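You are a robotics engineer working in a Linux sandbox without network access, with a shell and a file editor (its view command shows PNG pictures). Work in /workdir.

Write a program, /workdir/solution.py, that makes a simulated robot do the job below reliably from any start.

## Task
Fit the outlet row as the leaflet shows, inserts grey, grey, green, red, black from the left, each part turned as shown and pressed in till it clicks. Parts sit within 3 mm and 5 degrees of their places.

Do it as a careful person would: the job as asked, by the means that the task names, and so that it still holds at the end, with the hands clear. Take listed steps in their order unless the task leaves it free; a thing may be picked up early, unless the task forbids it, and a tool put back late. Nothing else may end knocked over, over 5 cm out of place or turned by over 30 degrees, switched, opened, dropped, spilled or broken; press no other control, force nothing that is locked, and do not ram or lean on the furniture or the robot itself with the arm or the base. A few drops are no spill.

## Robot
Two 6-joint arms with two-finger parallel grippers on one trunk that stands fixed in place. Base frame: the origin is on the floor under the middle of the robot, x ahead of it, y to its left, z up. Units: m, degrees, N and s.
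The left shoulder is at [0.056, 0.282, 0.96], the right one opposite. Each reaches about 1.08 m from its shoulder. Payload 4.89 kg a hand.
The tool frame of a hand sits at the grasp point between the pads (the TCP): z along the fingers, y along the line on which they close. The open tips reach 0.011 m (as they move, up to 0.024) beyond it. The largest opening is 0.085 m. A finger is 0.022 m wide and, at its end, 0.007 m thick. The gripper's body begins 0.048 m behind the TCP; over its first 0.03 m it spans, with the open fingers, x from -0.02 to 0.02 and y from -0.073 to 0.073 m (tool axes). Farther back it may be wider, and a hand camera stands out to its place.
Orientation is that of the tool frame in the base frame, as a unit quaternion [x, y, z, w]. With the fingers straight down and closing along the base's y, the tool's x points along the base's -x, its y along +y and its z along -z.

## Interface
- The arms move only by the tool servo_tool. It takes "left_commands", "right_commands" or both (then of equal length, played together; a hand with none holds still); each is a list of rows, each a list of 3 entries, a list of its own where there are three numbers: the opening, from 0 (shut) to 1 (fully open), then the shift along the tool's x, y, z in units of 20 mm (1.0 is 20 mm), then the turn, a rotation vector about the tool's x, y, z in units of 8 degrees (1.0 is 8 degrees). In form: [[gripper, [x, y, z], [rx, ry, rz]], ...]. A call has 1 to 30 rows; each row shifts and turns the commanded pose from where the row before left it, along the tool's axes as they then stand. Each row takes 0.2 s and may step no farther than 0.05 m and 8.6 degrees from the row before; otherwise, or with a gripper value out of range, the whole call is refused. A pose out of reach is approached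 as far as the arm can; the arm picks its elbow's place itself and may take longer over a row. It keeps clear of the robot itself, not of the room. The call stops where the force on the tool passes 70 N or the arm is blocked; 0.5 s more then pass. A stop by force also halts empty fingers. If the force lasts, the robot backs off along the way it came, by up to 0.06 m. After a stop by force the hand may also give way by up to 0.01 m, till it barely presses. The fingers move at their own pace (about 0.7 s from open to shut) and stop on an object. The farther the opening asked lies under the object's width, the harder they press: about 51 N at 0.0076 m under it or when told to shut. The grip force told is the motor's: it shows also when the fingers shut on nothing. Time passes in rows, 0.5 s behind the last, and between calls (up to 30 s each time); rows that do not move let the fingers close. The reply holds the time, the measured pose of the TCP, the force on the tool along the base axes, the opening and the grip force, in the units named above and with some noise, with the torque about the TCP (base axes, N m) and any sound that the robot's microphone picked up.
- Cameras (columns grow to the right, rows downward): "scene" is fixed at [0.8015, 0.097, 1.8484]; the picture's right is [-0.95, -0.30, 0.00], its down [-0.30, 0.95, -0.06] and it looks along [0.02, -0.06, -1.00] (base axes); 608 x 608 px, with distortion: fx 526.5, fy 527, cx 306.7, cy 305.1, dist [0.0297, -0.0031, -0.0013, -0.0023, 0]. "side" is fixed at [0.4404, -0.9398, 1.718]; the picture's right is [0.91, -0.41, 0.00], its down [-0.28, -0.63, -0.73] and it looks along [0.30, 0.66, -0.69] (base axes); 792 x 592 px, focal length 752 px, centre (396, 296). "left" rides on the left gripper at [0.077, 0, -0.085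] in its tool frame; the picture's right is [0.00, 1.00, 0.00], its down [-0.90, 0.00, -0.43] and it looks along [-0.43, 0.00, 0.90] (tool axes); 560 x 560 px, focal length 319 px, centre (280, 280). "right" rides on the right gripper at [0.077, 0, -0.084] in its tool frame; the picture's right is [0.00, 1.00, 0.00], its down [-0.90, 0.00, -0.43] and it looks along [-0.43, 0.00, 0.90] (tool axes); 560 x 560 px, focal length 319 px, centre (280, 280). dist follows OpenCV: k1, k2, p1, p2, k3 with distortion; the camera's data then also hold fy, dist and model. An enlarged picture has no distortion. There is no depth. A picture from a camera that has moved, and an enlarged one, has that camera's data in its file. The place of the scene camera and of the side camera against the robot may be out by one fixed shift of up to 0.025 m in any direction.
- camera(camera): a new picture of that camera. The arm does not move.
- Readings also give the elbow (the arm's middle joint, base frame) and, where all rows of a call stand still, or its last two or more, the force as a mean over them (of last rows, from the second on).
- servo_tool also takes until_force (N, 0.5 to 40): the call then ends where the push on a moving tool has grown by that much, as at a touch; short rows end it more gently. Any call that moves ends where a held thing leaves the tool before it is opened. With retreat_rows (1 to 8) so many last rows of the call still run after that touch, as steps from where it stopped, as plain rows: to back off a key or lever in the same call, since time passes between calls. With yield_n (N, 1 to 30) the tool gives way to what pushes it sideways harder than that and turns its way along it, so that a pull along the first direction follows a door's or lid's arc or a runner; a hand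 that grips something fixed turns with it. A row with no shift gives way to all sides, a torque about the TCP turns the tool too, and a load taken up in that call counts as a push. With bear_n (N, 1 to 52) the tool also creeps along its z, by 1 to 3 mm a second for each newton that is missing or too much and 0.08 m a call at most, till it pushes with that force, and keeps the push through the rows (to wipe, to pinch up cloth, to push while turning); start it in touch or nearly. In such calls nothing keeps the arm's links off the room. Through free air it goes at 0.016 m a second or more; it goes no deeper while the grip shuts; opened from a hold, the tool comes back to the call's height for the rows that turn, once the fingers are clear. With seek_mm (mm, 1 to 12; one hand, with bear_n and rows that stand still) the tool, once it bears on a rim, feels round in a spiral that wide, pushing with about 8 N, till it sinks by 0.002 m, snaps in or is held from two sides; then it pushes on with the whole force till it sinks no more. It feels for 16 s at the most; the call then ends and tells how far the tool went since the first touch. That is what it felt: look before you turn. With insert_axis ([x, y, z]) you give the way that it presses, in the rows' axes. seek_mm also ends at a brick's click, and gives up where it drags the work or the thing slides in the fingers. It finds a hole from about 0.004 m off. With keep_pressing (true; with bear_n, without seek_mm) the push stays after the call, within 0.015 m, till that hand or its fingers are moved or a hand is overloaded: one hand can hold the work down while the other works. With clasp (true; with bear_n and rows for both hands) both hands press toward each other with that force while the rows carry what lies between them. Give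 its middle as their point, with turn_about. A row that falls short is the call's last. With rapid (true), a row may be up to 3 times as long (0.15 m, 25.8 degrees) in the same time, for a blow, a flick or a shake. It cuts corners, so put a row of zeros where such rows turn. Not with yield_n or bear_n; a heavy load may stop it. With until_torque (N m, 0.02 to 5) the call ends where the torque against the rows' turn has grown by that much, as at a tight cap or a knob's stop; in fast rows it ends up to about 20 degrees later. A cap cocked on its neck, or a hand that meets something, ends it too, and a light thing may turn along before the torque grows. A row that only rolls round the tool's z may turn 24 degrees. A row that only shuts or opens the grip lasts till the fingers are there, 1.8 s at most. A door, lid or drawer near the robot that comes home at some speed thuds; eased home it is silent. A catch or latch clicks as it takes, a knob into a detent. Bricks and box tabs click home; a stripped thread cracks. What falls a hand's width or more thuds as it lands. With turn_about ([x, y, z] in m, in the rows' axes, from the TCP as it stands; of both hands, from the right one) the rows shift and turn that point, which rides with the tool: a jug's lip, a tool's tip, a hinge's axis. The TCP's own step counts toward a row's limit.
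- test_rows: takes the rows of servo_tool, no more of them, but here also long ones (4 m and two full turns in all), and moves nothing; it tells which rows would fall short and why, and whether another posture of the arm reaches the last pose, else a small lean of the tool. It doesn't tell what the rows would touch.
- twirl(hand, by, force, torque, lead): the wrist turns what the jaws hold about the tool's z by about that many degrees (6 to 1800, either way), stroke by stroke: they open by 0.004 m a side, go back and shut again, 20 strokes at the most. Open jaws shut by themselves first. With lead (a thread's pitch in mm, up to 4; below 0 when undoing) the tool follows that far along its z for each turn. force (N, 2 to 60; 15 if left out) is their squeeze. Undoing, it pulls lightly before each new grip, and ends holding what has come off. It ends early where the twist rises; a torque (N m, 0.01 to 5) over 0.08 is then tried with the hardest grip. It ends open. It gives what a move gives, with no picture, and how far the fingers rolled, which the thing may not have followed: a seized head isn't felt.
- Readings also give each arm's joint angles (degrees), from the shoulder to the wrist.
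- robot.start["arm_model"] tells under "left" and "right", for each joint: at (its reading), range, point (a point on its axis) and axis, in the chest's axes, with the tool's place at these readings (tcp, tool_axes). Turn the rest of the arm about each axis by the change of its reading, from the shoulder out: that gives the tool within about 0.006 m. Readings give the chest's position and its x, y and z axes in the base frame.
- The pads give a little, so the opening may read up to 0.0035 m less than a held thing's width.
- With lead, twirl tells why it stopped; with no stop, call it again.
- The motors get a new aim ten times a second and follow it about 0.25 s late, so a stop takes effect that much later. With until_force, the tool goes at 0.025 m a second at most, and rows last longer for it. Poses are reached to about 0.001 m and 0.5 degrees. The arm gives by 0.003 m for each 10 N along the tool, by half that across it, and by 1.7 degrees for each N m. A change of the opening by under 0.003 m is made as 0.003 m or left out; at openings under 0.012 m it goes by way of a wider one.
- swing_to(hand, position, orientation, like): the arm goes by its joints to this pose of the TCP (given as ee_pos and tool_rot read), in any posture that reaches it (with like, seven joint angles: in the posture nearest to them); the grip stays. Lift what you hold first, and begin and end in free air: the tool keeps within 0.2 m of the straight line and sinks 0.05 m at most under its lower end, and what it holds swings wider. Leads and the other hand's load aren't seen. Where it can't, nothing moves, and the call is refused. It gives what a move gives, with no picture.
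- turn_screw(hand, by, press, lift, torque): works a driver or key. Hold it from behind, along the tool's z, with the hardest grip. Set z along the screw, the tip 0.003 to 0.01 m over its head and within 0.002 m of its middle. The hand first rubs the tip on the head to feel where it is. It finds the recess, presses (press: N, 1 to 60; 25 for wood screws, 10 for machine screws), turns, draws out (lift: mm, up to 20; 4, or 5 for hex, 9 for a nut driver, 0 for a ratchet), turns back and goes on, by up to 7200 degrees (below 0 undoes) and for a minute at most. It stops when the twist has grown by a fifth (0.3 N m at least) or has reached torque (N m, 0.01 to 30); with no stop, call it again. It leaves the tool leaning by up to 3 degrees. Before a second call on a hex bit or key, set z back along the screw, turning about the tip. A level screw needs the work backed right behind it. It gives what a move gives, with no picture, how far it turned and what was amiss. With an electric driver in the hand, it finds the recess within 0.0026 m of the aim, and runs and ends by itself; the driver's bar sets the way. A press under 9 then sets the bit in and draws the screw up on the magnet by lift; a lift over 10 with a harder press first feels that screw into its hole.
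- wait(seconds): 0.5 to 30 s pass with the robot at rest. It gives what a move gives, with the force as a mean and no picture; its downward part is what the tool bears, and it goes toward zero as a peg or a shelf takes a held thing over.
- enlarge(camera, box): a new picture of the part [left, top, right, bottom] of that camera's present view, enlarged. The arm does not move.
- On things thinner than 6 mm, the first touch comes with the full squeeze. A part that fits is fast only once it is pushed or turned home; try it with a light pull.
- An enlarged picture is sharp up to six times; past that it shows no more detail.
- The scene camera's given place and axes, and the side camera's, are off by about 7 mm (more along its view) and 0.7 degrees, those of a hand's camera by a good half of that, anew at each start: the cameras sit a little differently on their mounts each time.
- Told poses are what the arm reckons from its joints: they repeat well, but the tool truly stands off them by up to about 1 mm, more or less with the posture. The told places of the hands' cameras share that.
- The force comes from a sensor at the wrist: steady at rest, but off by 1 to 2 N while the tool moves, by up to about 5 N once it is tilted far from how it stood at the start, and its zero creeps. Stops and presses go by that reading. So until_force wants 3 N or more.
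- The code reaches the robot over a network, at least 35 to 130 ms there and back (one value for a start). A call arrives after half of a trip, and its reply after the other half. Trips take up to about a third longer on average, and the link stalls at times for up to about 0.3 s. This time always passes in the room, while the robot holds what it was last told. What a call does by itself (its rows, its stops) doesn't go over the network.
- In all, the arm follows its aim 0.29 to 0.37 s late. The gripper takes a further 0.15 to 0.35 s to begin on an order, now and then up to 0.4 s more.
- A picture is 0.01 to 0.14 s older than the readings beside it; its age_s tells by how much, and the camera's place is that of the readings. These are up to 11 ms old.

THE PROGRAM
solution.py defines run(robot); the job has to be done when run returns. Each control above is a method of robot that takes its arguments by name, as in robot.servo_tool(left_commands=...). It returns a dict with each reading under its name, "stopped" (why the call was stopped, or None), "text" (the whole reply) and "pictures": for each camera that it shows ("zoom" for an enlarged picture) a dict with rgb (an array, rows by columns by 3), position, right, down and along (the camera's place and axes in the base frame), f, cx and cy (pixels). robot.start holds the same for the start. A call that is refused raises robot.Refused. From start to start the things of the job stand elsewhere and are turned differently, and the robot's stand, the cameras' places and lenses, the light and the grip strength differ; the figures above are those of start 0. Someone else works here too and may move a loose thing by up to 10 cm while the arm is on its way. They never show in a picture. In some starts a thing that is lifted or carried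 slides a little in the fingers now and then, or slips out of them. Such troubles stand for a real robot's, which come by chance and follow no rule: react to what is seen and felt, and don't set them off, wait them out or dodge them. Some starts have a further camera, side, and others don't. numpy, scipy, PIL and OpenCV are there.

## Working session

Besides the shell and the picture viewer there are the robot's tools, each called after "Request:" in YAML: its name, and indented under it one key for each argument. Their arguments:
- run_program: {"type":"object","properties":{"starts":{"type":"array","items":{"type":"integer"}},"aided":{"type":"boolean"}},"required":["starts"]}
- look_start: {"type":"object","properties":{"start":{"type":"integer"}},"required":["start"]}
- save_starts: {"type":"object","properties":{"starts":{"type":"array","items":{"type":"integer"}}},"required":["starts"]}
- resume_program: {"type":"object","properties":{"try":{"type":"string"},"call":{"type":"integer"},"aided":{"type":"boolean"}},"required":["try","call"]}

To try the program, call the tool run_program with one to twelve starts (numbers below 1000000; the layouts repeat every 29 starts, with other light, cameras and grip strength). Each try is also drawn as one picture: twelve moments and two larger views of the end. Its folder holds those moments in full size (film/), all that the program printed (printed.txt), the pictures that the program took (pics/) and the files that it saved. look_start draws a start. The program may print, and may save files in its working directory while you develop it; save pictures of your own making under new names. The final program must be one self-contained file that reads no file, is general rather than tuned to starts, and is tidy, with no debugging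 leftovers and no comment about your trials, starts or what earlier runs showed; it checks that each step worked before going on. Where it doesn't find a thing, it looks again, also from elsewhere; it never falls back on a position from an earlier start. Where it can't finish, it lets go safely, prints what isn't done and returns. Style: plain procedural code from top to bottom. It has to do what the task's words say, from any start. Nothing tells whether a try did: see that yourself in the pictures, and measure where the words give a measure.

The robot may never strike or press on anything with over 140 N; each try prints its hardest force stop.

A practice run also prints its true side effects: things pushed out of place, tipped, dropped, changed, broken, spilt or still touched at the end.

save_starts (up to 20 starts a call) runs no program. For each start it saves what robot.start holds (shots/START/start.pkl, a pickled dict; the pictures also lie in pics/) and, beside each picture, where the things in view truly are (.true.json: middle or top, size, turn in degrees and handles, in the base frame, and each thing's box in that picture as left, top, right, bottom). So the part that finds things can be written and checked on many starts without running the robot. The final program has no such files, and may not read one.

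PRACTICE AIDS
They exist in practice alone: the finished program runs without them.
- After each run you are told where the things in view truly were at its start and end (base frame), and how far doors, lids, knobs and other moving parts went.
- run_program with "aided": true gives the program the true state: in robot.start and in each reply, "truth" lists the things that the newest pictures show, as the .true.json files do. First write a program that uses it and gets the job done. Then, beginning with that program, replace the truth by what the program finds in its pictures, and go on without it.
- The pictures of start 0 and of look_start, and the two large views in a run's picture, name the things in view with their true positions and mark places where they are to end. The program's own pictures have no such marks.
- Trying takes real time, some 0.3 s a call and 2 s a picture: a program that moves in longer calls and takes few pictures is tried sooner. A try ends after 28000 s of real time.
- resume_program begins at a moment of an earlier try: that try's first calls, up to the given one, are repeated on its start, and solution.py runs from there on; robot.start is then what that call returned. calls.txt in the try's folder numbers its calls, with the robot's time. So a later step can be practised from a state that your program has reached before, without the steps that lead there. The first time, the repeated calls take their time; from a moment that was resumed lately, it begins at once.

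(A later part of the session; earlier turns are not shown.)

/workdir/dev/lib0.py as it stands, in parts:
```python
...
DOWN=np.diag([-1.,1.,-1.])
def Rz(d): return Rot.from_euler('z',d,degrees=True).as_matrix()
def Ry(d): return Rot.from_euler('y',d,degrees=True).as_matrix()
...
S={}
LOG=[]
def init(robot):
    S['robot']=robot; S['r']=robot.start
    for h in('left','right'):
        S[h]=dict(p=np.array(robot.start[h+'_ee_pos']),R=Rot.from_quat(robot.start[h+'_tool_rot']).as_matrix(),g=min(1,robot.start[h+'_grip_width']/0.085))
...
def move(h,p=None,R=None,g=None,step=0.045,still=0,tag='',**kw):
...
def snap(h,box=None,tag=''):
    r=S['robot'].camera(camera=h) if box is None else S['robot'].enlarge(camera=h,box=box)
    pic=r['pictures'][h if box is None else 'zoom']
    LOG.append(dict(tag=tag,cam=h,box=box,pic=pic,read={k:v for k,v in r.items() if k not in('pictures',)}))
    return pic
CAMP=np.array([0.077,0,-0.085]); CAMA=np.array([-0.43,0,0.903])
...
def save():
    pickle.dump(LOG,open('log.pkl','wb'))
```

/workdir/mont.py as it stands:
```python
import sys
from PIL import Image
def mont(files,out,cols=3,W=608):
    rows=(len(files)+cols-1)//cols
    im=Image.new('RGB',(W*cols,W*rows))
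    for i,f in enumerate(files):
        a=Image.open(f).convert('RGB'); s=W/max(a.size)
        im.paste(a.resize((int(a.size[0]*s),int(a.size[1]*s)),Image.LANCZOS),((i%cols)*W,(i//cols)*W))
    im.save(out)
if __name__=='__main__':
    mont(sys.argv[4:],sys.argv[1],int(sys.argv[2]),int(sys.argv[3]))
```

Request:
run_program:
  starts: [2]
  aided: true

```text
start 2: the program ran to its end; ended at 66 s after 56 calls; force stops 0; side effects: none; picture: runs/004_start2/film.png
truly, at the start (base frame, m): flush box middle [0.943, 0.245, 0.762], turned -94.0 degrees; flush box middle [0.696, 0.148, 0.762], turned -82.0 degrees; flush box middle [0.682, 0.03, 0.762], turned -79.0 degrees; flush box middle [0.678, -0.081, 0.762], turned -74.0 degrees; flush box middle [0.942, -0.272, 0.762], turned -85.0 degrees; power insert middle [0.73, 0.252, 0.758], turned 7.0 degrees; power insert middle [0.835, 0.4, 0.758], turned -87.0 degrees; charger insert middle [0.825, 0.262, 0.758], turned -93.0 degrees; aerial insert middle [0.951, 0.36, 0.761], turned -25.0 degrees; data insert middle [0.707, 0.379, 0.758], turned -83.0 degrees; network jack middle [0.811, -0.24, 0.748], turned -112.0 degrees; network jack middle [0.707, -0.164, 0.748], turned -99.0 degrees; five-way frame middle [0.955, -0.011, 0.746], turned -90.0 degrees; power cover middle [0.736, -0.442, 0.747], turned -118.0 degrees; power cover middle [0.81, -0.307, 0.747], turned -19.0 degrees; charger cover middle [0.724, -0.295, 0.747], turned -81.0 degrees
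truly, at the end (base frame, m): flush box middle [0.943, 0.245, 0.762], turned -94.0 degrees; flush box middle [0.696, 0.148, 0.762], turned -82.0 degrees; flush box middle [0.682, 0.03, 0.762], turned -79.0 degrees; flush box middle [0.674, -0.069, 0.762], turned -84.0 degrees; flush box middle [0.942, -0.272, 0.762], turned -85.0 degrees; power insert middle [0.73, 0.252, 0.758], turned 7.0 degrees; power insert middle [0.835, 0.4, 0.758], turned -87.0 degrees; charger insert middle [0.825, 0.262, 0.758], turned -93.0 degrees; aerial insert middle [0.951, 0.36, 0.761], turned -25.0 degrees; data insert middle [0.707, 0.379, 0.758], turned -83.0 degrees; network jack middle [0.811, -0.24, 0.748], turned -112.0 degrees; network jack middle [0.707, -0.164, 0.748], turned -99.0 degrees; five-way frame middle [0.955, -0.011, 0.746], turned -90.0 degrees; power cover middle [0.736, -0.442, 0.747], turned -118.0 degrees; power cover middle [0.81, -0.307, 0.747], turned -19.0 degrees; charger cover middle [0.724, -0.295, 0.747], turned -81.0 degrees
 as far as the arm can: row 6 (row 6: joint 3 at its end (1 is at the shoulder); short by 0.021 m and 4.0 degrees)', "right joints allow a turn about the tool's z of: [180.0, -170.0]"]
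 right t 43.5 p [ 786.5 -377.5  843.3] err [-18.1   7.5  -7.5] rot [ 0.02 -3.9  -0.11] F [-0.1, 0.1, 1.3] T [0.0, 0.09, 0.01] w 0.0851 0.0 None ["right joints allow a turn about the tool's z of: [180.0, -160.0]"]
 right t 45.4 p [ 934.7 -359.5  858.9] err [-88.3   0.5  -1.3] rot [ -0.03 -18.05  -0.11] F [-1.1, -0.9, -0.3] T [0.12, -0.15, -0.01] w 0.0851 0.1 None ['right hand out of reach, approached as far as the arm can: row 5 (row 5: the arm is stretched; short by 0.032 m and 7.0 degrees)', "right joints allow a turn about the tool's z of: [180.0, -170.0]"]
 right t 47.6 p [ 854.2 -359.5  823.3] err [-80.4   0.5 -27.5] rot [ -0.21 -18.03  -0.15] F [0.3, -0.4, 0.5] T [0.09, 0.12, 0.06] w 0.0851 0.0 None ["right joints allow a turn about the tool's z of: [180.0, -170.0]"]
 right t 50.0 p [ 666.2 -163.9  772.2] err [-73.8   0.1 -88. ] rot [  0.03 -18.28   0.11] F [0.1, -0.1, -0.3] T [0.01, 0.02, 0.02] w 0.0851 0.1 None ["right joints allow a turn about the tool's z of: [160.0, -180.0]"]
 right t 52.0 p [ 599.9 -164.2  748.7] err [ -70.    -0.2 -110.2] rot [ -0.12 -18.02   0.1 ] F [0.2, 0.3, 0.5] T [0.0, 0.09, 0.0] w 0.0851 0.1 None ["right joints allow a turn about the tool's z of: [160.0, -180.0]"]
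 right t 54.7 p [ 623.2 -199.3  756.8] err [ -71.1   -0.5 -102.1] rot [  0.12 -18.18   0.12] F [0.5, -0.2, 0.3] T [0.04, 0.11, 0.04] w 0.0851 0.1 None ["right joints allow a turn about the tool's z of: [240.0, -110.0]"]
 right t 57.5 p [ 672.6 -150.2  835.2] err [-92.9  -0.2 -83.1] rot [  0.12 -18.02  -0.1 ] F [0.0, 0.3, -0.3] T [-0.02, 0.02, -0.02] w 0.0851 0.1 None ["right joints allow a turn about the tool's z of: [160.0, -180.0]"]
 right t 60.3 p [ 706.8 -201.1  846.4] err [-94.6   0.1 -71.9] rot [  0.15 -18.01  -0.03] F [-0.2, 0.6, 0.2] T [-0.08, 0.03, -0.03] w 0.0851 0.1 None ["right joints allow a turn about the tool's z of: [240.0, -110.0]"]
 right t 63.0 p [ 832.2 -149.4  857.5] err [-92.3   0.6 -33.2] rot [ -0.23 -17.95   0.  ] F [-0.6, 0.3, 0.6] T [-0.04, -0.03, -0.01] w 0.0851 0.1 None ["right joints allow a turn about the tool's z of: [160.0, -180.0]"]
 right t 65.8 p [ 852.  -178.9  864.2] err [-92.6  -0.2 -26.5] rot [  0.1  -18.19   0.05] F [0.1, 0.3, -0.4] T [-0.03, 0.04, -0.01] w 0.0851 0.2 None ["right joints allow a turn about the tool's z of: [230.0, -110.0]"]
```

```bash
cd /workdir; tail -n +2 runs/004_start2/printed.txt | cut -c1-330 | head -24; ls runs/004_start2/ runs/004_start2/pics | grep -v json | tr '\n' ' '; cat runs/004_start2/calls.txt | head -8
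```

```text
 left t 1.5 p [ 599.5  400.2 1099.9] err [-0.5  0.2 -0.1] rot [-0.23 -0.11  0.  ] F [0.7, -0.1, -1.0] T [0.02, 0.1, 0.01] w 0.0851 0.1 None ["left joints allow a turn about the tool's z of: [160.0, -180.0]"]
dict_keys(['stopped', 'text', 'time_s', 'left_ee_pos', 'left_tool_rot', 'left_ft_force', 'left_torque', 'left_grip_width', 'left_gripper_force', 'left_joint angles', 'left_elbow', 'right_ee_pos', 'right_tool_rot', 'right_ft_force', 'right_torque', 'right_grip_width', 'right_gripper_force', 'right_joint angles', 'right_elbow', "l
 left t 4.0 p [678.  148.1 884.3] err [-0.4  0.1  0.6] rot [ 0.    0.   -0.11] F [-0.3, 0.6, -1.2] T [-0.1, -0.04, 0.0] w 0.0851 0.1 None ["left joints allow a turn about the tool's z of: [180.0, -160.0]"]
 left t 7.2 p [692.9 130.7 883.9] err [-0.   0.   0.2] rot [0.01 0.16 0.02] F [0.2, 0.6, -0.3] T [-0.09, 0.04, 0.02] w 0.0851 0.1 None ["left joints allow a turn about the tool's z of: [260.0, -80.0]"]
 left t 10.4 p [729.2 148.  880.1] err [ 0.2  0.  -0.1] rot [-0.34  0.15  0.08] F [-1.8, 0.4, 1.1] T [-0.06, -0.29, 0.05] w 0.0851 0.1 None ["left joints allow a turn about the tool's z of: [180.0, -160.0]"]
 left t 11.9 p [762.8 252.4 875.8] err [-0.2  0.4  0.6] rot [-0.31  0.15  0.19] F [-2.2, -0.1, 0.2] T [0.0, -0.29, 0.01] w 0.0851 0.0 None ["left joints allow a turn about the tool's z of: [170.0, -170.0]"]
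 left t 14.1 p [674.3 252.3 866.7] err [-0.3  0.3  0.9] rot [0.09 0.08 0.13] F [1.0, 0.2, -2.7] T [-0.02, 0.01, 0.01] w 0.0851 0.0 None ["left joints allow a turn about the tool's z of: [170.0, -170.0]"]
 left t 16.3 p [849.3 262.2 874.9] err [-8.7  0.2 -0.3] rot [-0.11 -2.18  0.03] F [-2.0, 0.0, 0.6] T [-0.02, -0.28, 0.01] w 0.0851 0.1 None ['left hand out of reach, approached as far as the arm can: row 6 (row 6: joint 3 at its end (1 is at the shoulder); short by 0.009 m and 2.0 degrees)', "left joints allow a turn about the t
 left t 18.6 p [761.2 261.5 862.3] err [-8.4 -0.5 -3.5] rot [ 0.09 -2.15  0.13] F [2.2, 0.4, -2.0] T [-0.06, 0.19, -0.02] w 0.0851 0.0 None ["left joints allow a turn about the tool's z of: [170.0, -170.0]"]
 left t 20.6 p [916.4 333.6 873.6] err [-67.6 -26.4  -1.6] rot [  0.25 -14.48   0.06] F [-0.8, -0.8, -0.6] T [0.11, -0.1, -0.01] w 0.0851 0.0 None ['left hand out of reach, approached as far as the arm can: row 5 (row 5: joint 3 at its end (1 is at the shoulder); short by 0.025 m and 5.0 degrees)', "left joints allow a turn abou
 left t 22.9 p [833.4 333.6 843.6] err [-62.2 -26.4 -22.2] rot [ -0.27 -14.44   0.19] F [3.3, 0.6, -2.1] T [-0.09, 0.24, -0.03] w 0.0851 0.0 None ["left joints allow a turn about the tool's z of: [170.0, -170.0]"]
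 left t 25.1 p [680.3 352.5 813.2] err [-59.7 -26.5 -62. ] rot [ -0.22 -14.48   0.05] F [0.0, -0.7, -0.4] T [0.1, 0.01, -0.01] w 0.0851 0.1 None ["left joints allow a turn about the tool's z of: [170.0, -180.0]"]
 left t 27.3 p [596.7 352.3 782. ] err [-54.9 -26.7 -83.8] rot [ -0.11 -14.55  -0.02] F [3.4, 1.1, -1.8] T [-0.16, 0.29, -0.08] w 0.0851 0.1 None ["left joints allow a turn about the tool's z of: [160.0, -180.0]"]
 left t 29.3 p [488.5 373.3 996. ] err [-111.5  -26.7 -104. ] rot [  0.11 -14.59  -0.11] F [1.0, 0.9, -2.1] T [-0.12, 0.05, -0.04] w 0.0851 0.1 None ["left joints allow a turn about the tool's z of: [160.0, -180.0]"]
 right t 32.2 p [ 769.2 -441.5  859.8] err [ 0.2  0.5 -0.4] rot [ 0.09  0.04 -0.14] F [-0.8, -0.3, 0.0] T [0.01, -0.1, 0.01] w 0.0851 0.1 None ["right joints allow a turn about the tool's z of: [180.0, -160.0]"]
 right t 34.4 p [ 681.  -441.7  850.3] err [ 0.4  0.3 -0.5] rot [ 0.04 -0.04 -0.23] F [0.4, 0.7, 0.3] T [-0.06, 0.09, -0.03] w 0.0851 0.0 None ["right joints allow a turn about the tool's z of: [190.0, -160.0]"]
 right t 36.6 p [ 757.4 -294.   859.6] err [ 0.4  1.  -0.6] rot [-0.14  0.04 -0.09] F [-1.1, -1.0, -0.4] T [0.1, -0.14, -0.05] w 0.0851 0.2 None ["right joints allow a turn about the tool's z of: [170.0, -170.0]"]
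 right t 38.8 p [ 668.3 -294.9  850.4] err [-0.3  0.1 -0.4] rot [ 0.15 -0.04 -0.21] F [0.7, 0.2, 0.2] T [0.01, 0.13, 0.0] w 0.0851 0.1 None ["right joints allow a turn about the tool's z of: [170.0, -170.0]"]
 right t 41.1 p [ 873.5 -377.   858.6] err [-19.5   8.   -1.6] rot [-0.14 -4.05 -0.09] F [-0.4, -0.3, -0.5] T [0.04, -0.04, -0.01] w 0.0851 0.1 None ['right hand out of reach, approached as far as the arm can: row 6 (row 6: joint 3 at its end (1 is at the shoulder); short by 0.021 m and 4.0 degrees)', "right joints allow a turn 
 right t 43.5 p [ 786.5 -377.5  843.3] err [-18.1   7.5  -7.5] rot [ 0.02 -3.9  -0.11] F [-0.1, 0.1, 1.3] T [0.0, 0.09, 0.01] w 0.0851 0.0 None ["right joints allow a turn about the tool's z of: [180.0, -160.0]"]
 right t 45.4 p [ 934.7 -359.5  858.9] err [-88.3   0.5  -1.3] rot [ -0.03 -18.05  -0.11] F [-1.1, -0.9, -0.3] T [0.12, -0.15, -0.01] w 0.0851 0.1 None ['right hand out of reach, approached as far as the arm can: row 5 (row 5: the arm is stretched; short by 0.032 m and 7.0 degrees)', "right joints allow a turn about the tool's z
 right t 47.6 p [ 854.2 -359.5  823.3] err [-80.4   0.5 -27.5] rot [ -0.21 -18.03  -0.15] F [0.3, -0.4, 0.5] T [0.09, 0.12, 0.06] w 0.0851 0.0 None ["right joints allow a turn about the tool's z of: [180.0, -170.0]"]
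 right t 50.0 p [ 666.2 -163.9  772.2] err [-73.8   0.1 -88. ] rot [  0.03 -18.28   0.11] F [0.1, -0.1, -0.3] T [0.01, 0.02, 0.02] w 0.0851 0.1 None ["right joints allow a turn about the tool's z of: [160.0, -180.0]"]
 right t 52.0 p [ 599.9 -164.2  748.7] err [ -70.    -0.2 -110.2] rot [ -0.12 -18.02   0.1 ] F [0.2, 0.3, 0.5] T [0.0, 0.09, 0.0] w 0.0851 0.1 None ["right joints allow a turn about the tool's z of: [160.0, -180.0]"]
runs/004_start2/: calls.txt film film.png log.pkl pics printed.txt solution.py  runs/004_start2/pics: 000_left.png 000_right.png 000_scene.png 000_side.png 003_zoom.png 006_zoom.png 008_zoom.png 010_zoom.png 013_zoom.png 015_zoom.png 017_zoom.png 020_zoom.png 022_zoom.png 024_zoom.png 027_zoom.png 028_left.png 031_zoom.png 034_zoom.png 036_zoom.png 039_zoom.png 041_zoom.png 043_zoom.png 046_zoom.png 048_zoom.png 050_zoom.png 053_zoom.png 055_zoom.png 058_zoom.png 060_zoom.png 063_zoom.png 065_zoom.png 066_right.png 1 1.5 s servo_tool
2 4.0 s servo_tool
3 4.1 s enlarge
4 7.2 s servo_tool
5 7.3 s enlarge
6 10.4 s servo_tool
7 10.4 s enlarge
8 11.9 s servo_tool
```

```bash
cd /workdir; P=runs/004_start2/pics; python3 mont.py /tmp/m.png 3 560 $P/003_zoom.png $P/006_zoom.png $P/008_zoom.png $P/010_zoom.png $P/013_zoom.png $P/017_zoom.png $P/031_zoom.png $P/034_zoom.png $P/039_zoom.png
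```

```text
(no output)
```

View /tmp/m.png

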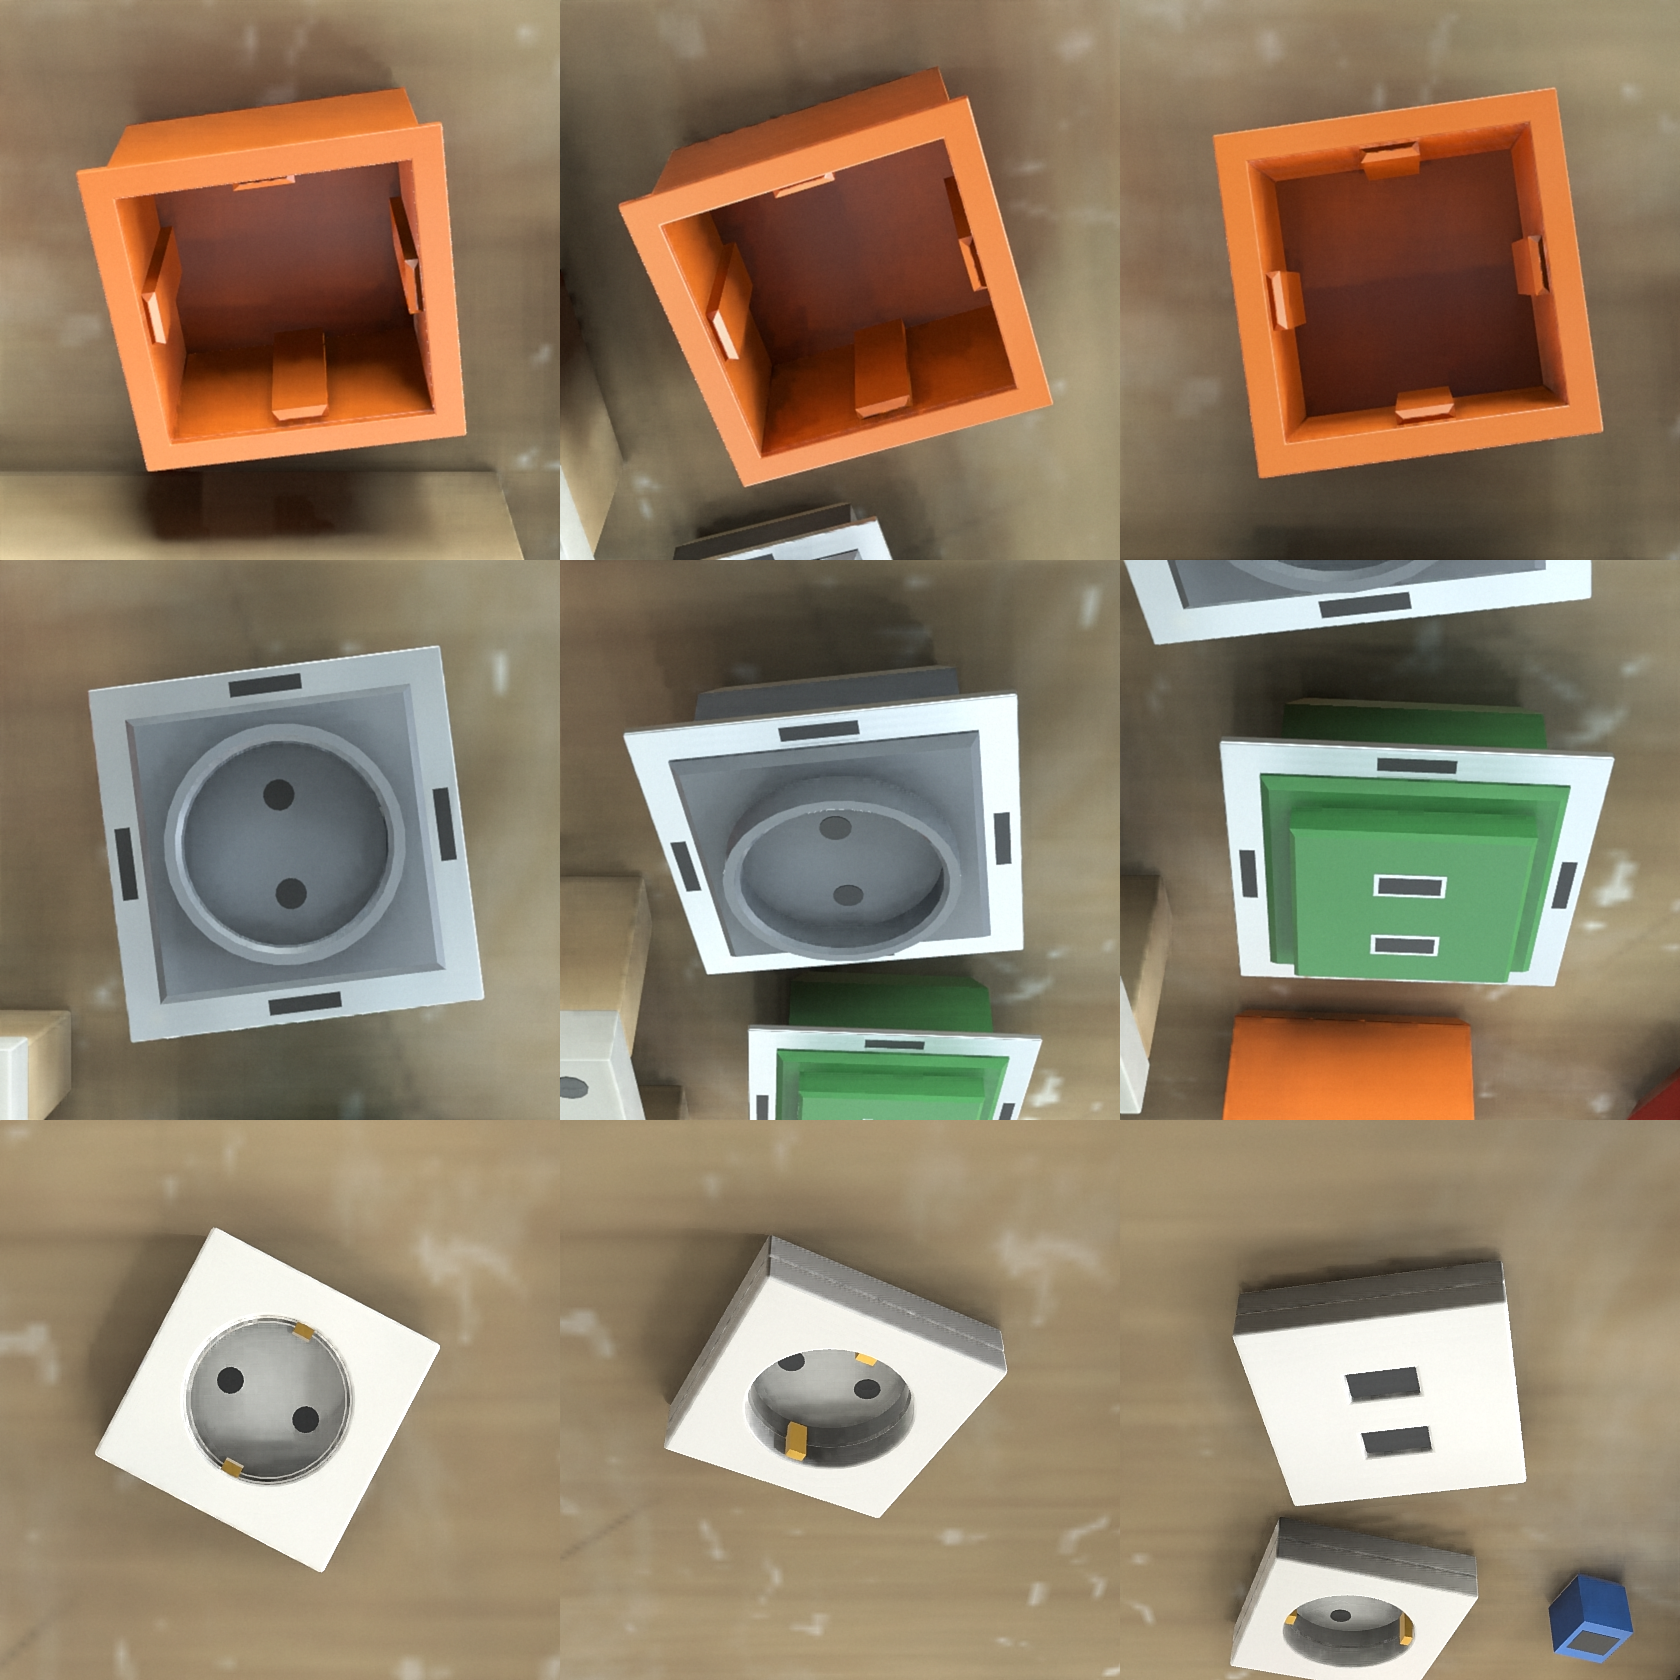

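```bash
cd /workdir; cat > dev/kin.py <<'E'
import numpy as np,pickle
from scipy.spatial.transform import Rotation as Rot
def fk(m,q,chest):
    R=np.eye(3);t=np.zeros(3);ax=[];pt=[]
    for i in range(7):
        a=np.array(m['axis'][i]);p=np.array(m['point'][i])
        ax.append(R@a);pt.append(R@p+t)
        Ri=Rot.from_rotvec(a*np.radians(q[i]-m['at'][i])).as_matrix()
        t=R@(p-Ri@p)+t;R=R@Ri
    return R@np.array(m['tcp'])+t+chest,R@np.array(m['tool_axes']).T,np.array(ax),np.array(pt)+chest
def ik(m,p,R,q,chest):
    q=np.array(q,float);lo,hi=np.array(m['range']).T
    for k in range(40):
        P,Q,ax,pt=fk(m,q,chest)
        e=np.r_[p-P,0.3*Rot.from_matrix(R@Q.T).as_rotvec()]
        if np.linalg.norm(e)<1e-4: return q,True
        J=np.vstack([np.cross(ax,P-pt).T,0.3*ax.T])
        d=np.degrees(J.T@np.linalg.solve(J@J.T+1e-5*np.eye(6),e))
        q=np.clip(q+d*min(1,15/np.abs(d).max()),lo,hi)
    return q,False
E
cat > /tmp/c.py <<'E'
import sys; sys.path.insert(0,'dev')
from kin import *
import glob,json
L=pickle.load(open('runs/004_start2/log.pkl','rb'))
s=pickle.load(open('shots/2/start.pkl','rb'))
names=set()
for l in L:
    h=l['cam'];r=l['read']
    P,Q,_,_=fk(s['arm_model'][h],r[h+'_joint angles'],np.array([0,0,.96]))
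    if l is L[0] or l is L[-1]: print(r['truth'][:2] if isinstance(r['truth'],list) else r['truth'])
    print(h,np.round((P-r[h+'_ee_pos'])*1000,1),r[h+'_joint angles'])
D=np.diag([-1.,1,-1])
for h in('left',):
  m=s['arm_model'][h]
  for z in(0.76,0.80,0.86,0.92):
    for tilt in(0,10,15,20,25,30):
      out=[]
      for y in(-0.15,-0.075,0,0.1,0.25,0.4):
        R=Rot.from_euler('y',-tilt,degrees=True).as_matrix()@D
        q=m['at'];x=0.7
        while True:
            q2,ok=ik(m,np.array([x,y,z]),R,q,np.array([0,0,.96]))
            if not ok or q2[3]<15:break
            q=q2;x+=0.005
        out.append(round(x,3))
      print(z,tilt,out)
from collections import defaultdict
A=defaultdict(list)
for i in range(29):
    th=json.load(open(f'shots/{i}/pics/000_scene.true.json'))['things']
    if len(th)==16:
        for k,t in enumerate(th):A[(k,t['name'])].append(t['centre'][:2]+[t['yaw']])
for k,v in A.items():
    v=np.array(v);print(k,len(v),v.min(0),v.max(0))
E
python3 /tmp/c.py
```

```text
Traceback (most recent call last):
  File "/tmp/c.py", line 9, in <module>
    P,Q,_,_=fk(s['arm_model'][h],r[h+'_joint angles'],np.array([0,0,.96]))
                                 ~^^^^^^^^^^^^^^^^^^^
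KeyError: 'left_joint angles'
```

```bash
cd /workdir; python3 - <<'E'
import pickle
L=pickle.load(open('runs/004_start2/log.pkl','rb'))
for l in (L[0],L[11],L[-1]):
    print({k:(v if k!='truth' else [t['name'] for t in (v if isinstance(v,list) else v['things'])]) for k,v in l['read'].items()})
    print({k:v for k,v in l['pic'].items() if k!='rgb'})
print(L[-1]['read']['truth'][0])
E
sed -n 3p runs/004_start2/printed.txt
sed -i "s/^for l in L:/for l in []:/" /tmp/c.py; python3 /tmp/c.py
```

```text
{'stopped': None, 'text': '3.22 times; it has an f, cx and cy of its own', '3.22 times; it has an f, cx and cy of its own': '', 'truth': ['flush box', 'flush box', 'flush box', 'flush box', 'flush box', 'power insert', 'power insert', 'charger insert', 'aerial insert', 'data insert', 'network jack', 'network jack', 'five-way frame', 'power cover', 'power cover', 'charger cover']}
{'position': array([0.6012, 0.1476, 0.9687]), 'right': array([1.9e-03, 1.0e+00, 6.0e-04]), 'down': array([ 0.9024, -0.002 ,  0.4309]), 'along': array([ 4.309e-01, -3.000e-04, -9.024e-01]), 'f': 1027.0, 'cx': 280.0, 'cy': 280.0, 'age_s': 0.099}
{'stopped': None, 'text': 'taken', 'taken': '', 'truth': ['flush box', 'flush box', 'flush box', 'flush box', 'flush box', 'power insert', 'power insert', 'charger insert', 'aerial insert', 'data insert', 'network jack', 'network jack', 'five-way frame', 'power cover', 'power cover', 'charger cover']}
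{'position': array([0.4857, 0.3518, 0.8077]), 'right': array([ 4.e-04,  1.e+00, -2.e-03]), 'down': array([0.4995, 0.0015, 0.8663]), 'along': array([ 0.8663, -0.0014, -0.4995]), 'f': 319.1, 'cx': 280.0, 'cy': 280.0, 'age_s': 0.072}
{'stopped': None, 'text': 'taken', 'taken': '', 'truth': ['flush box', 'flush box', 'flush box', 'flush box', 'flush box', 'power insert', 'power insert', 'charger insert', 'aerial insert', 'data insert', 'network jack', 'network jack', 'five-way frame', 'power cover', 'power cover', 'charger cover']}
{'position': array([ 0.8006, -0.2507,  0.936 ]), 'right': array([-0.8926,  0.3429, -0.2928]), 'down': array([0.1595, 0.8476, 0.5063]), 'along': array([ 0.4217,  0.4052, -0.8112]), 'f': 319.1, 'cx': 280.0, 'cy': 280.0, 'age_s': 0.075}
{'name': 'flush box', 'centre': [0.943, 0.245, 0.762], 'size': [0.069, 0.069, 0.044], 'yaw': -94.0, 'tilt': 0, 'foot_top_z': [0.74, 0.784]}
dict_keys(['stopped', 'text', 'time_s', 'left_ee_pos', 'left_tool_rot', 'left_ft_force', 'left_torque', 'left_grip_width', 'left_gripper_force', 'left_joint angles', 'left_elbow', 'right_ee_pos', 'right_tool_rot', 'right_ft_force', 'right_torque', 'right_grip_width', 'right_gripper_force', 'right_joint angles', 'right_elbow', "left joints allow a turn about the tool's z of", 'chest position', 'chest axes', 'truth', 'pictures']) []
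0.76 0 [0.785, 0.835, 0.88, 0.925, 0.965, 0.98]
0.76 10 [0.825, 0.88, 0.92, 0.965, 1.005, 1.02]
0.76 15 [0.845, 0.895, 0.94, 0.985, 1.025, 1.04]
0.76 20 [0.86, 0.915, 0.96, 1.0, 1.045, 1.06]
0.76 25 [0.875, 0.93, 0.975, 1.015, 1.06, 1.075]
0.76 30 [0.89, 0.945, 0.985, 1.03, 1.075, 1.09]
0.8 0 [0.78, 0.835, 0.875, 0.92, 0.96, 0.98]
0.8 10 [0.82, 0.875, 0.92, 0.965, 1.005, 1.02]
0.8 15 [0.84, 0.895, 0.94, 0.985, 1.025, 1.04]
0.8 20 [0.86, 0.915, 0.955, 1.0, 1.045, 1.06]
0.8 25 [0.875, 0.93, 0.975, 1.015, 1.06, 1.075]
0.8 30 [0.89, 0.945, 0.99, 1.03, 1.075, 1.09]
0.86 0 [0.77, 0.825, 0.865, 0.91, 0.955, 0.97]
0.86 10 [0.815, 0.865, 0.91, 0.955, 1.0, 1.015]
0.86 15 [0.835, 0.89, 0.93, 0.975, 1.02, 1.035]
0.86 20 [0.855, 0.91, 0.95, 0.995, 1.04, 1.055]
0.86 25 [0.87, 0.925, 0.97, 1.015, 1.055, 1.07]
0.86 30 [0.89, 0.94, 0.985, 1.03, 1.07, 1.09]
0.92 0 [0.75, 0.81, 0.85, 0.9, 0.94, 0.955]
0.92 10 [0.8, 0.855, 0.9, 0.945, 0.985, 1.0]
0.92 15 [0.82, 0.875, 0.92, 0.965, 1.01, 1.025]
0.92 20 [0.84, 0.895, 0.94, 0.985, 1.03, 1.045]
0.92 25 [0.86, 0.915, 0.96, 1.005, 1.05, 1.065]
0.92 30 [0.88, 0.935, 0.98, 1.025, 1.065, 1.08]
(0, 'flush box') 29 [   0.864    0.236 -110.   ] [  1.001   0.29  -57.   ]
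(1, 'flush box') 29 [ 6.72e-01  8.50e-02 -1.14e+02] [  0.709   0.153 -73.   ]
(2, 'flush box') 29 [ 6.65e-01 -1.50e-02 -1.16e+02] [ 7.08e-01  3.00e-02 -7.20e+01]
(3, 'flush box') 29 [   0.666   -0.12  -105.   ] [  0.711  -0.08  -74.   ]
(4, 'flush box') 29 [   0.919   -0.285 -116.   ] [  1.017  -0.232 -58.   ]
(5, 'power insert') 29 [  0.67    0.202 -30.   ] [ 0.73   0.303 25.   ]
(6, 'power insert') 29 [   0.785    0.37  -110.   ] [  0.887   0.436 -50.   ]
(7, 'charger insert') 29 [   0.697    0.205 -118.   ] [  0.841   0.311 -66.   ]
(8, 'aerial insert') 29 [  0.919   0.244 -31.   ] [ 1.05   0.415 41.   ]
(9, 'data insert') 29 [   0.664    0.361 -117.   ] [  0.719   0.423 -57.   ]
(10, 'network jack') 29 [   0.647   -0.252 -120.   ] [  0.842  -0.082 -57.   ]
(11, 'network jack') 29 [   0.641   -0.288 -121.   ] [  0.833  -0.15  -57.   ]
(12, 'five-way frame') 29 [ 9.35e-01 -2.00e-02 -9.30e+01] [ 9.55e-01  1.70e-02 -8.80e+01]
(13, 'power cover') 29 [   0.661   -0.448 -122.   ] [  0.821  -0.29  -51.   ]
(14, 'power cover') 29 [  0.753  -0.329 -32.   ] [ 0.869 -0.243 18.   ]
(15, 'charger cover') 29 [   0.669   -0.317 -122.   ] [  0.748  -0.282 -57.   ]
```

```bash
cd /workdir; cat > dev/e2.py <<'E'
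CH=np.array([0,0,.96])
def reach(h,p,R):
    q,ok=ik(S['robot'].start['arm_model'][h],p,R,S['r'][h+'_joint angles'],CH)
    return ok and q[3]>20
def view(h,pt,size,yaw=0,tilt=0,dist=0.22,tag=''):
    for t in range(tilt,-45,-5):
        R=Rz(yaw)@Ry(t)@DOWN
        p=np.array(pt)-R@(CAMP+CAMA*dist)
        if reach(h,p,R): break
    else:
        print('no view',tag); return
    move(h,p,R,still=1,tag=tag+' tilt %d'%t)
    w=max(47,319*size/dist/2)
    snap(h,[280-w,280-w,280+w,280+w],tag)
    LOG[-1]['read']={k:v for k,v in S['r'].items() if k!='pictures'}
def run(robot):
    init(robot)
    T=robot.start['truth']
    for t in T: print(t['name'],t['centre'],t['yaw'])
    c=lambda i,z:[T[i]['centre'][0],T[i]['centre'][1],z]
    move('right',[0.55,-0.45,1.05],DOWN)
    for i,n in((8,'aerial'),(9,'data'),(7,'charger'),(5,'power'),(1,'box')):
        for yaw,tilt in((0,25),(60,-15),(-60,-15),(0,-25)):
            view('left',c(i,0.765),0.115,yaw,tilt,0.25,n)
    for yaw,tilt in((0,25),(60,-15),(-60,-15),(0,-25)):
        view('left',[0.82,0.15,0.785],0.17,yaw,tilt,0.27,'panelL')
    for yaw,tilt in((0,0),(-60,-15),(0,-25)):
        view('left',[0.95,0.14,0.75],0.14,yaw,tilt,0.3,'frame')
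    move('left',[0.7,0.3,0.95],DOWN)
    for d in ([.0003,0,0],[.0003,0,0],[.0003,0,0],[-.0003,0,0],[-.0003,0,0],[0,.0005,0],[0,.0005,0],[0,-.0005,0],[0,0,0],[0,0,0],[0,0,.001]):
        move('left',S['left']['p']+d,tag='fine')
    for g in (1,.8,.6,.4,.2,0):
        move('left',g=g,still=3,tag='grip'); snap('left',tag='grip%g'%g); LOG[-1]['read']={k:v for k,v in S['r'].items() if k!='pictures'}
    move('left',[0.55,0.45,1.05],DOWN,g=1)
    for yaw,tilt in((0,25),(60,-15),(-60,-15),(0,-25)):
        view('right',[0.82,-0.13,0.785],0.2,yaw,tilt,0.27,'panelR')
    for yaw,tilt in((0,25),(60,-15),(0,-25)):
        view('right',c(11,0.75),0.04,yaw,tilt,0.22,'jack')
    for pt,n in(([0.85,-0.37,0.75],'dcover'),([0.945,-0.365,0.75],'acover'),(c(15,0.75),'ccover'),(c(14,0.75),'pcover')):
        for yaw,tilt in((0,25),(60,-15),(-60,-15)):
            view('right',pt,0.11,yaw,tilt,0.24,n)
    move('right',[0.55,-0.45,1.05],DOWN)
    save()
E
cat dev/lib0.py dev/kin.py dev/e2.py > solution.py
```

```text
(no output)
```

Request:
run_program:
  starts: [3]
  aided: true

```text
start 3: the program ran to its end; ended at 159 s after 119 calls; force stops 0; side effects: none; picture: runs/005_start3/film.png
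truly, at the start (base frame, m): flush box middle [0.949, 0.237, 0.762], turned -89.0 degrees; flush box middle [0.696, 0.091, 0.762], turned -81.0 degrees; flush box middle [0.708, 0.0, 0.762], turned -90.0 degrees; flush box middle [0.681, -0.103, 0.762], turned -86.0 degrees; flush box middle [0.951, -0.276, 0.762], turned -83.0 degrees; power insert middle [0.727, 0.28, 0.758], turned -16.0 degrees; power insert middle [0.814, 0.426, 0.758], turned -50.0 degrees; charger insert middle [0.838, 0.311, 0.758], turned -102.0 degrees; aerial insert middle [0.978, 0.365, 0.761], turned 41.0 degrees; data insert middle [0.678, 0.4, 0.758], turned -76.0 degrees; network jack middle [0.826, -0.095, 0.748], turned -99.0 degrees; network jack middle [0.769, -0.288, 0.748], turned -75.0 degrees; five-way frame middle [0.951, -0.009, 0.746], turned -89.0 degrees; power cover middle [0.699, -0.392, 0.747], turned -51.0 degrees; power cover middle [0.825, -0.28, 0.747], turned -1.0 degrees; charger cover middle [0.688, -0.304, 0.747], turned -92.0 degrees
truly, at the end (base frame, m): flush box middle [0.949, 0.237, 0.762], turned -89.0 degrees; flush box middle [0.696, 0.091, 0.762], turned -81.0 degrees; flush box middle [0.708, 0.0, 0.762], turned -90.0 degrees; flush box middle [0.681, -0.103, 0.762], turned -86.0 degrees; flush box middle [0.951, -0.276, 0.762], turned -83.0 degrees; power insert middle [0.727, 0.28, 0.758], turned -16.0 degrees; power insert middle [0.814, 0.426, 0.758], turned -50.0 degrees; charger insert middle [0.838, 0.311, 0.758], turned -102.0 degrees; aerial insert middle [0.978, 0.365, 0.761], turned 41.0 degrees; data insert middle [0.678, 0.4, 0.758], turned -76.0 degrees; network jack middle [0.826, -0.095, 0.748], turned -99.0 degrees; network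 jack middle [0.769, -0.288, 0.748], turned -75.0 degrees; five-way frame middle [0.951, -0.009, 0.746], turned -89.0 degrees; power cover middle [0.699, -0.392, 0.747], turned -51.0 degrees; power cover middle [0.825, -0.28, 0.747], turned -1.0 degrees; charger cover middle [0.688, -0.304, 0.747], turned -92.0 degrees
.0, -100.0]"]
dcover tilt -15 right t 129.3 p [ 820.5 -318.8  870.5] err [ 0.2 -0.2  0. ] rot [ 0.08 -0.18 -0.14] F [-0.3, -0.3, 0.2] T [0.03, -0.04, 0.02] w 0.0853 0.1 None ["right joints allow a turn about the tool's z of: [110.0, -230.0]"]
acover tilt 5 right t 131.9 p [ 930.2 -365.2  882.6] err [-0.2 -0.2 -0.9] rot [ 0.1   0.16 -0.23] F [0.0, -0.1, 0.3] T [-0.01, 0.0, 0.01] w 0.0853 0.0 None ["right joints allow a turn about the tool's z of: [180.0, -170.0]"]
acover tilt -15 right t 134.3 p [ 915.6 -416.8  870.3] err [ 0.3 -0.4 -0.2] rot [-0.06 -0.14 -0.27] F [0.4, 1.0, 0.3] T [-0.17, 0.07, 0.01] w 0.0853 0.1 None ["right joints allow a turn about the tool's z of: [240.0, -100.0]"]
acover tilt -15 right t 138.2 p [ 915.2 -314.1  870.5] err [-0.1 -0.5  0. ] rot [ 0.29 -0.04 -0.14] F [-0.3, -0.6, 0.0] T [0.07, -0.02, 0.03] w 0.0853 0.0 None ["right joints allow a turn about the tool's z of: [110.0, -230.0]"]
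ccover tilt 25 right t 140.9 p [ 719.5 -305.   880.5] err [-0.4 -1.   0. ] rot [ 0.2  -0.04 -0.16] F [0.5, 0.5, 1.1] T [-0.03, 0.01, 0.01] w 0.0853 0.0 None ["right joints allow a turn about the tool's z of: [170.0, -170.0]"]
ccover tilt -15 right t 143.6 p [ 658.  -355.7  870.9] err [-0.3 -0.3  0.4] rot [-0.02 -0.   -0.1 ] F [-0.1, 1.1, 0.1] T [-0.17, 0.01, 0.0] w 0.0853 0.1 None ["right joints allow a turn about the tool's z of: [240.0, -100.0]"]
ccover tilt -15 right t 147.5 p [ 658.3 -253.3  870.7] err [-0.  -0.7  0.2] rot [ 0.05  0.25 -0.03] F [-0.6, -0.2, 0.3] T [0.03, -0.07, 0.04] w 0.0853 0.0 None ["right joints allow a turn about the tool's z of: [100.0, -240.0]"]
pcover tilt 20 right t 150.2 p [ 844.9 -280.5  882.5] err [-0.5 -0.5 -0.2] rot [0.25 0.04 0.07] F [0.1, 0.3, 1.2] T [-0.03, -0.04, 0.01] w 0.0853 0.1 None ["right joints allow a turn about the tool's z of: [170.0, -170.0]"]
pcover tilt -15 right t 152.9 p [ 795.4 -332.2  870.6] err [ 0.1 -0.8  0.1] rot [-0.08 -0.16 -0.02] F [-0.5, 1.2, 0.4] T [-0.17, -0.03, -0.01] w 0.0853 0.0 None ["right joints allow a turn about the tool's z of: [240.0, -100.0]"]
pcover tilt -15 right t 156.8 p [ 795.3 -229.   870.8] err [-0.  -0.4  0.3] rot [-0.11  0.2  -0.04] F [-0.3, -0.5, 0.6] T [0.07, -0.04, 0.02] w 0.0853 0.0 None ["right joints allow a turn about the tool's z of: [100.0, -240.0]"]
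 right t 159.3 p [ 549.7 -451.5 1050.1] err [-0.3 -1.5  0.1] rot [ 0.34 -0.34  0.34] F [0.4, 0.6, 0.0] T [-0.1, 0.09, 0.01] w 0.0853 0.1 None ["right joints allow a turn about the tool's z of: [190.0, -150.0]"]
```

```bash
cd /workdir; grep -E "^(fine|grip)" runs/005_start3/printed.txt | cut -c1-150; cat > dev/showlog.py <<'E'
import sys,pickle,numpy as np
from PIL import Image,ImageDraw
L=pickle.load(open(sys.argv[1]+'/log.pkl','rb'))
cols=int(sys.argv[2]);W=int(sys.argv[3])
idx=[int(a) for a in sys.argv[4:]]
if not idx: print([(i,l['tag']) for i,l in enumerate(L)]); sys.exit()
im=Image.new('RGB',(W*cols,W*((len(idx)+cols-1)//cols)))
for k,i in enumerate(idx):
    a=Image.fromarray(L[i]['pic']['rgb']).resize((W,W),Image.LANCZOS); ImageDraw.Draw(a).text((3,3),f"{i} {L[i]['tag']}",fill=(255,255,0))
    im.paste(a,((k%cols)*W,(k//cols)*W))
im.save('/tmp/m.png')
E
python3 dev/showlog.py runs/005_start3 3 560; python3 dev/showlog.py runs/005_start3 3 520 0 1 2 4 5 7 20 21 22
```

```text
fine left t 80.2 p [701.4 299.3 951.6] err [ 1.1 -0.7  1.6] rot [0.11 0.34 0.  ] F [0.0, -0.2, -0.2] T [0.04, 0.0, -0.02] w 0.0853 0.0 None ["left joi
fine left t 81.0 p [701.4 299.3 951.6] err [ 0.8 -0.7  1.6] rot [0.11 0.23 0.  ] F [-0.4, -0.6, 0.0] T [0.09, -0.07, -0.01] w 0.0853 0.1 None ["left j
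fine left t 81.8 p [702.3 299.5 951.5] err [ 1.4 -0.5  1.5] rot [0.11 0.34 0.  ] F [0.1, -0.5, 0.2] T [0.08, 0.0, -0.01] w 0.0853 0.0 None ["left join
fine left t 82.7 p [702.3 299.5 951.7] err [ 1.7 -0.5  1.7] rot [0.11 0.23 0.  ] F [0.0, -0.5, 0.4] T [0.08, 0.0, -0.02] w 0.0853 0.1 None ["left join
fine left t 83.5 p [701.3 299.3 951.8] err [ 1.  -0.7  1.8] rot [0.11 0.23 0.  ] F [0.1, 0.0, 0.0] T [0.02, 0.02, 0.0] w 0.0853 0.1 None ["left joints
fine left t 84.3 p [701.  300.  951.7] err [ 0.7 -0.5  1.7] rot [0.11 0.23 0.  ] F [0.2, -0.3, 0.0] T [0.05, 0.04, 0.0] w 0.0853 0.1 None ["left joint
fine left t 85.2 p [701.  300.  951.7] err [ 0.7 -1.   1.7] rot [0.11 0.23 0.  ] F [-0.2, 0.1, 0.2] T [-0.02, -0.02, 0.0] w 0.0853 0.1 None ["left joi
fine left t 86.0 p [701.  300.  951.7] err [ 0.7 -0.5  1.7] rot [0.11 0.23 0.  ] F [-0.2, 0.0, 0.0] T [0.0, -0.01, 0.0] w 0.0853 0.0 None ["left joint
fine left t 86.8 p [701.  300.  951.7] err [ 0.7 -0.5  1.7] rot [0.11 0.23 0.  ] F [0.0, -0.3, -0.1] T [0.04, 0.0, 0.01] w 0.0853 0.0 None ["left join
fine left t 87.7 p [701.  300.  951.7] err [ 0.7 -0.5  1.7] rot [0.11 0.23 0.  ] F [-0.2, 0.0, -0.2] T [0.0, -0.02, 0.0] w 0.0853 0.1 None ["left join
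fine left t 88.5 p [701.  300.  951.7] err [ 0.7 -0.5  0.7] rot [0.11 0.23 0.  ] F [-0.2, -0.1, 0.0] T [0.01, -0.02, 0.0] w 0.0853 0.0 None ["left joi
grip left t 90.0 p [701.  300.  951.7] err [ 0.7 -0.5  0.7] rot [0.11 0.23 0.  ] F [-0.3, -0.1, 0.1] T [0.02, -0.03, 0.0] w 0.0853 0.1 None ["left joi
grip left t 91.8 p [701.2 300.2 952.5] err [ 0.9 -0.3  1.5] rot [0.11 0.23 0.  ] F [-0.5, -0.5, -0.1] T [0.08, -0.07, -0.02] w 0.0684 0.1 None ["left 
grip left t 93.7 p [701.2 300.2 952.5] err [ 0.9 -0.3  1.5] rot [0.11 0.23 0.  ] F [-0.3, 0.2, -0.2] T [-0.03, -0.05, -0.01] w 0.0511 0.1 None ["left 
grip left t 95.6 p [701.2 300.2 952.5] err [ 0.9 -0.3  1.5] rot [0.11 0.23 0.  ] F [-0.3, -0.1, -0.2] T [0.0, -0.04, -0.02] w 0.0346 0.0 None ["left j
grip left t 97.5 p [701.2 300.2 952.5] err [ 0.9 -0.3  1.5] rot [0.11 0.23 0.  ] F [0.1, -0.2, -0.2] T [0.03, 0.01, -0.01] w 0.0173 0.1 None ["left jo
grip left t 99.4 p [701.2 300.2 952.5] err [ 0.9 -0.3  1.5] rot [0.11 0.23 0.  ] F [-0.4, -0.4, -0.5] T [0.05, -0.06, -0.01] w 0.0 36.2 None ["left jo
[(0, 'aerial'), (1, 'aerial'), (2, 'aerial'), (3, 'aerial'), (4, 'data'), (5, 'data'), (6, 'data'), (7, 'data'), (8, 'charger'), (9, 'charger'), (10, 'charger'), (11, 'charger'), (12, 'power'), (13, 'power'), (14, 'power'), (15, 'power'), (16, 'box'), (17, 'box'), (18, 'box'), (19, 'box'), (20, 'panelL'), (21, 'panelL'), (22, 'panelL'), (23, 'panelL'), (24, 'frame'), (25, 'frame'), (26, 'frame'), (27, 'grip1'), (28, 'grip0.8'), (29, 'grip0.6'), (30, 'grip0.4'), (31, 'grip0.2'), (32, 'grip0'), (33, 'panelR'), (34, 'panelR'), (35, 'panelR'), (36, 'panelR'), (37, 'jack'), (38, 'jack'), (39, 'jack'), (40, 'dcover'), (41, 'dcover'), (42, 'dcover'), (43, 'acover'), (44, 'acover'), (45, 'acover'), (46, 'ccover'), (47, 'ccover'), (48, 'ccover'),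 (49, 'pcover'), (50, 'pcover'), (51, 'pcover')]
```

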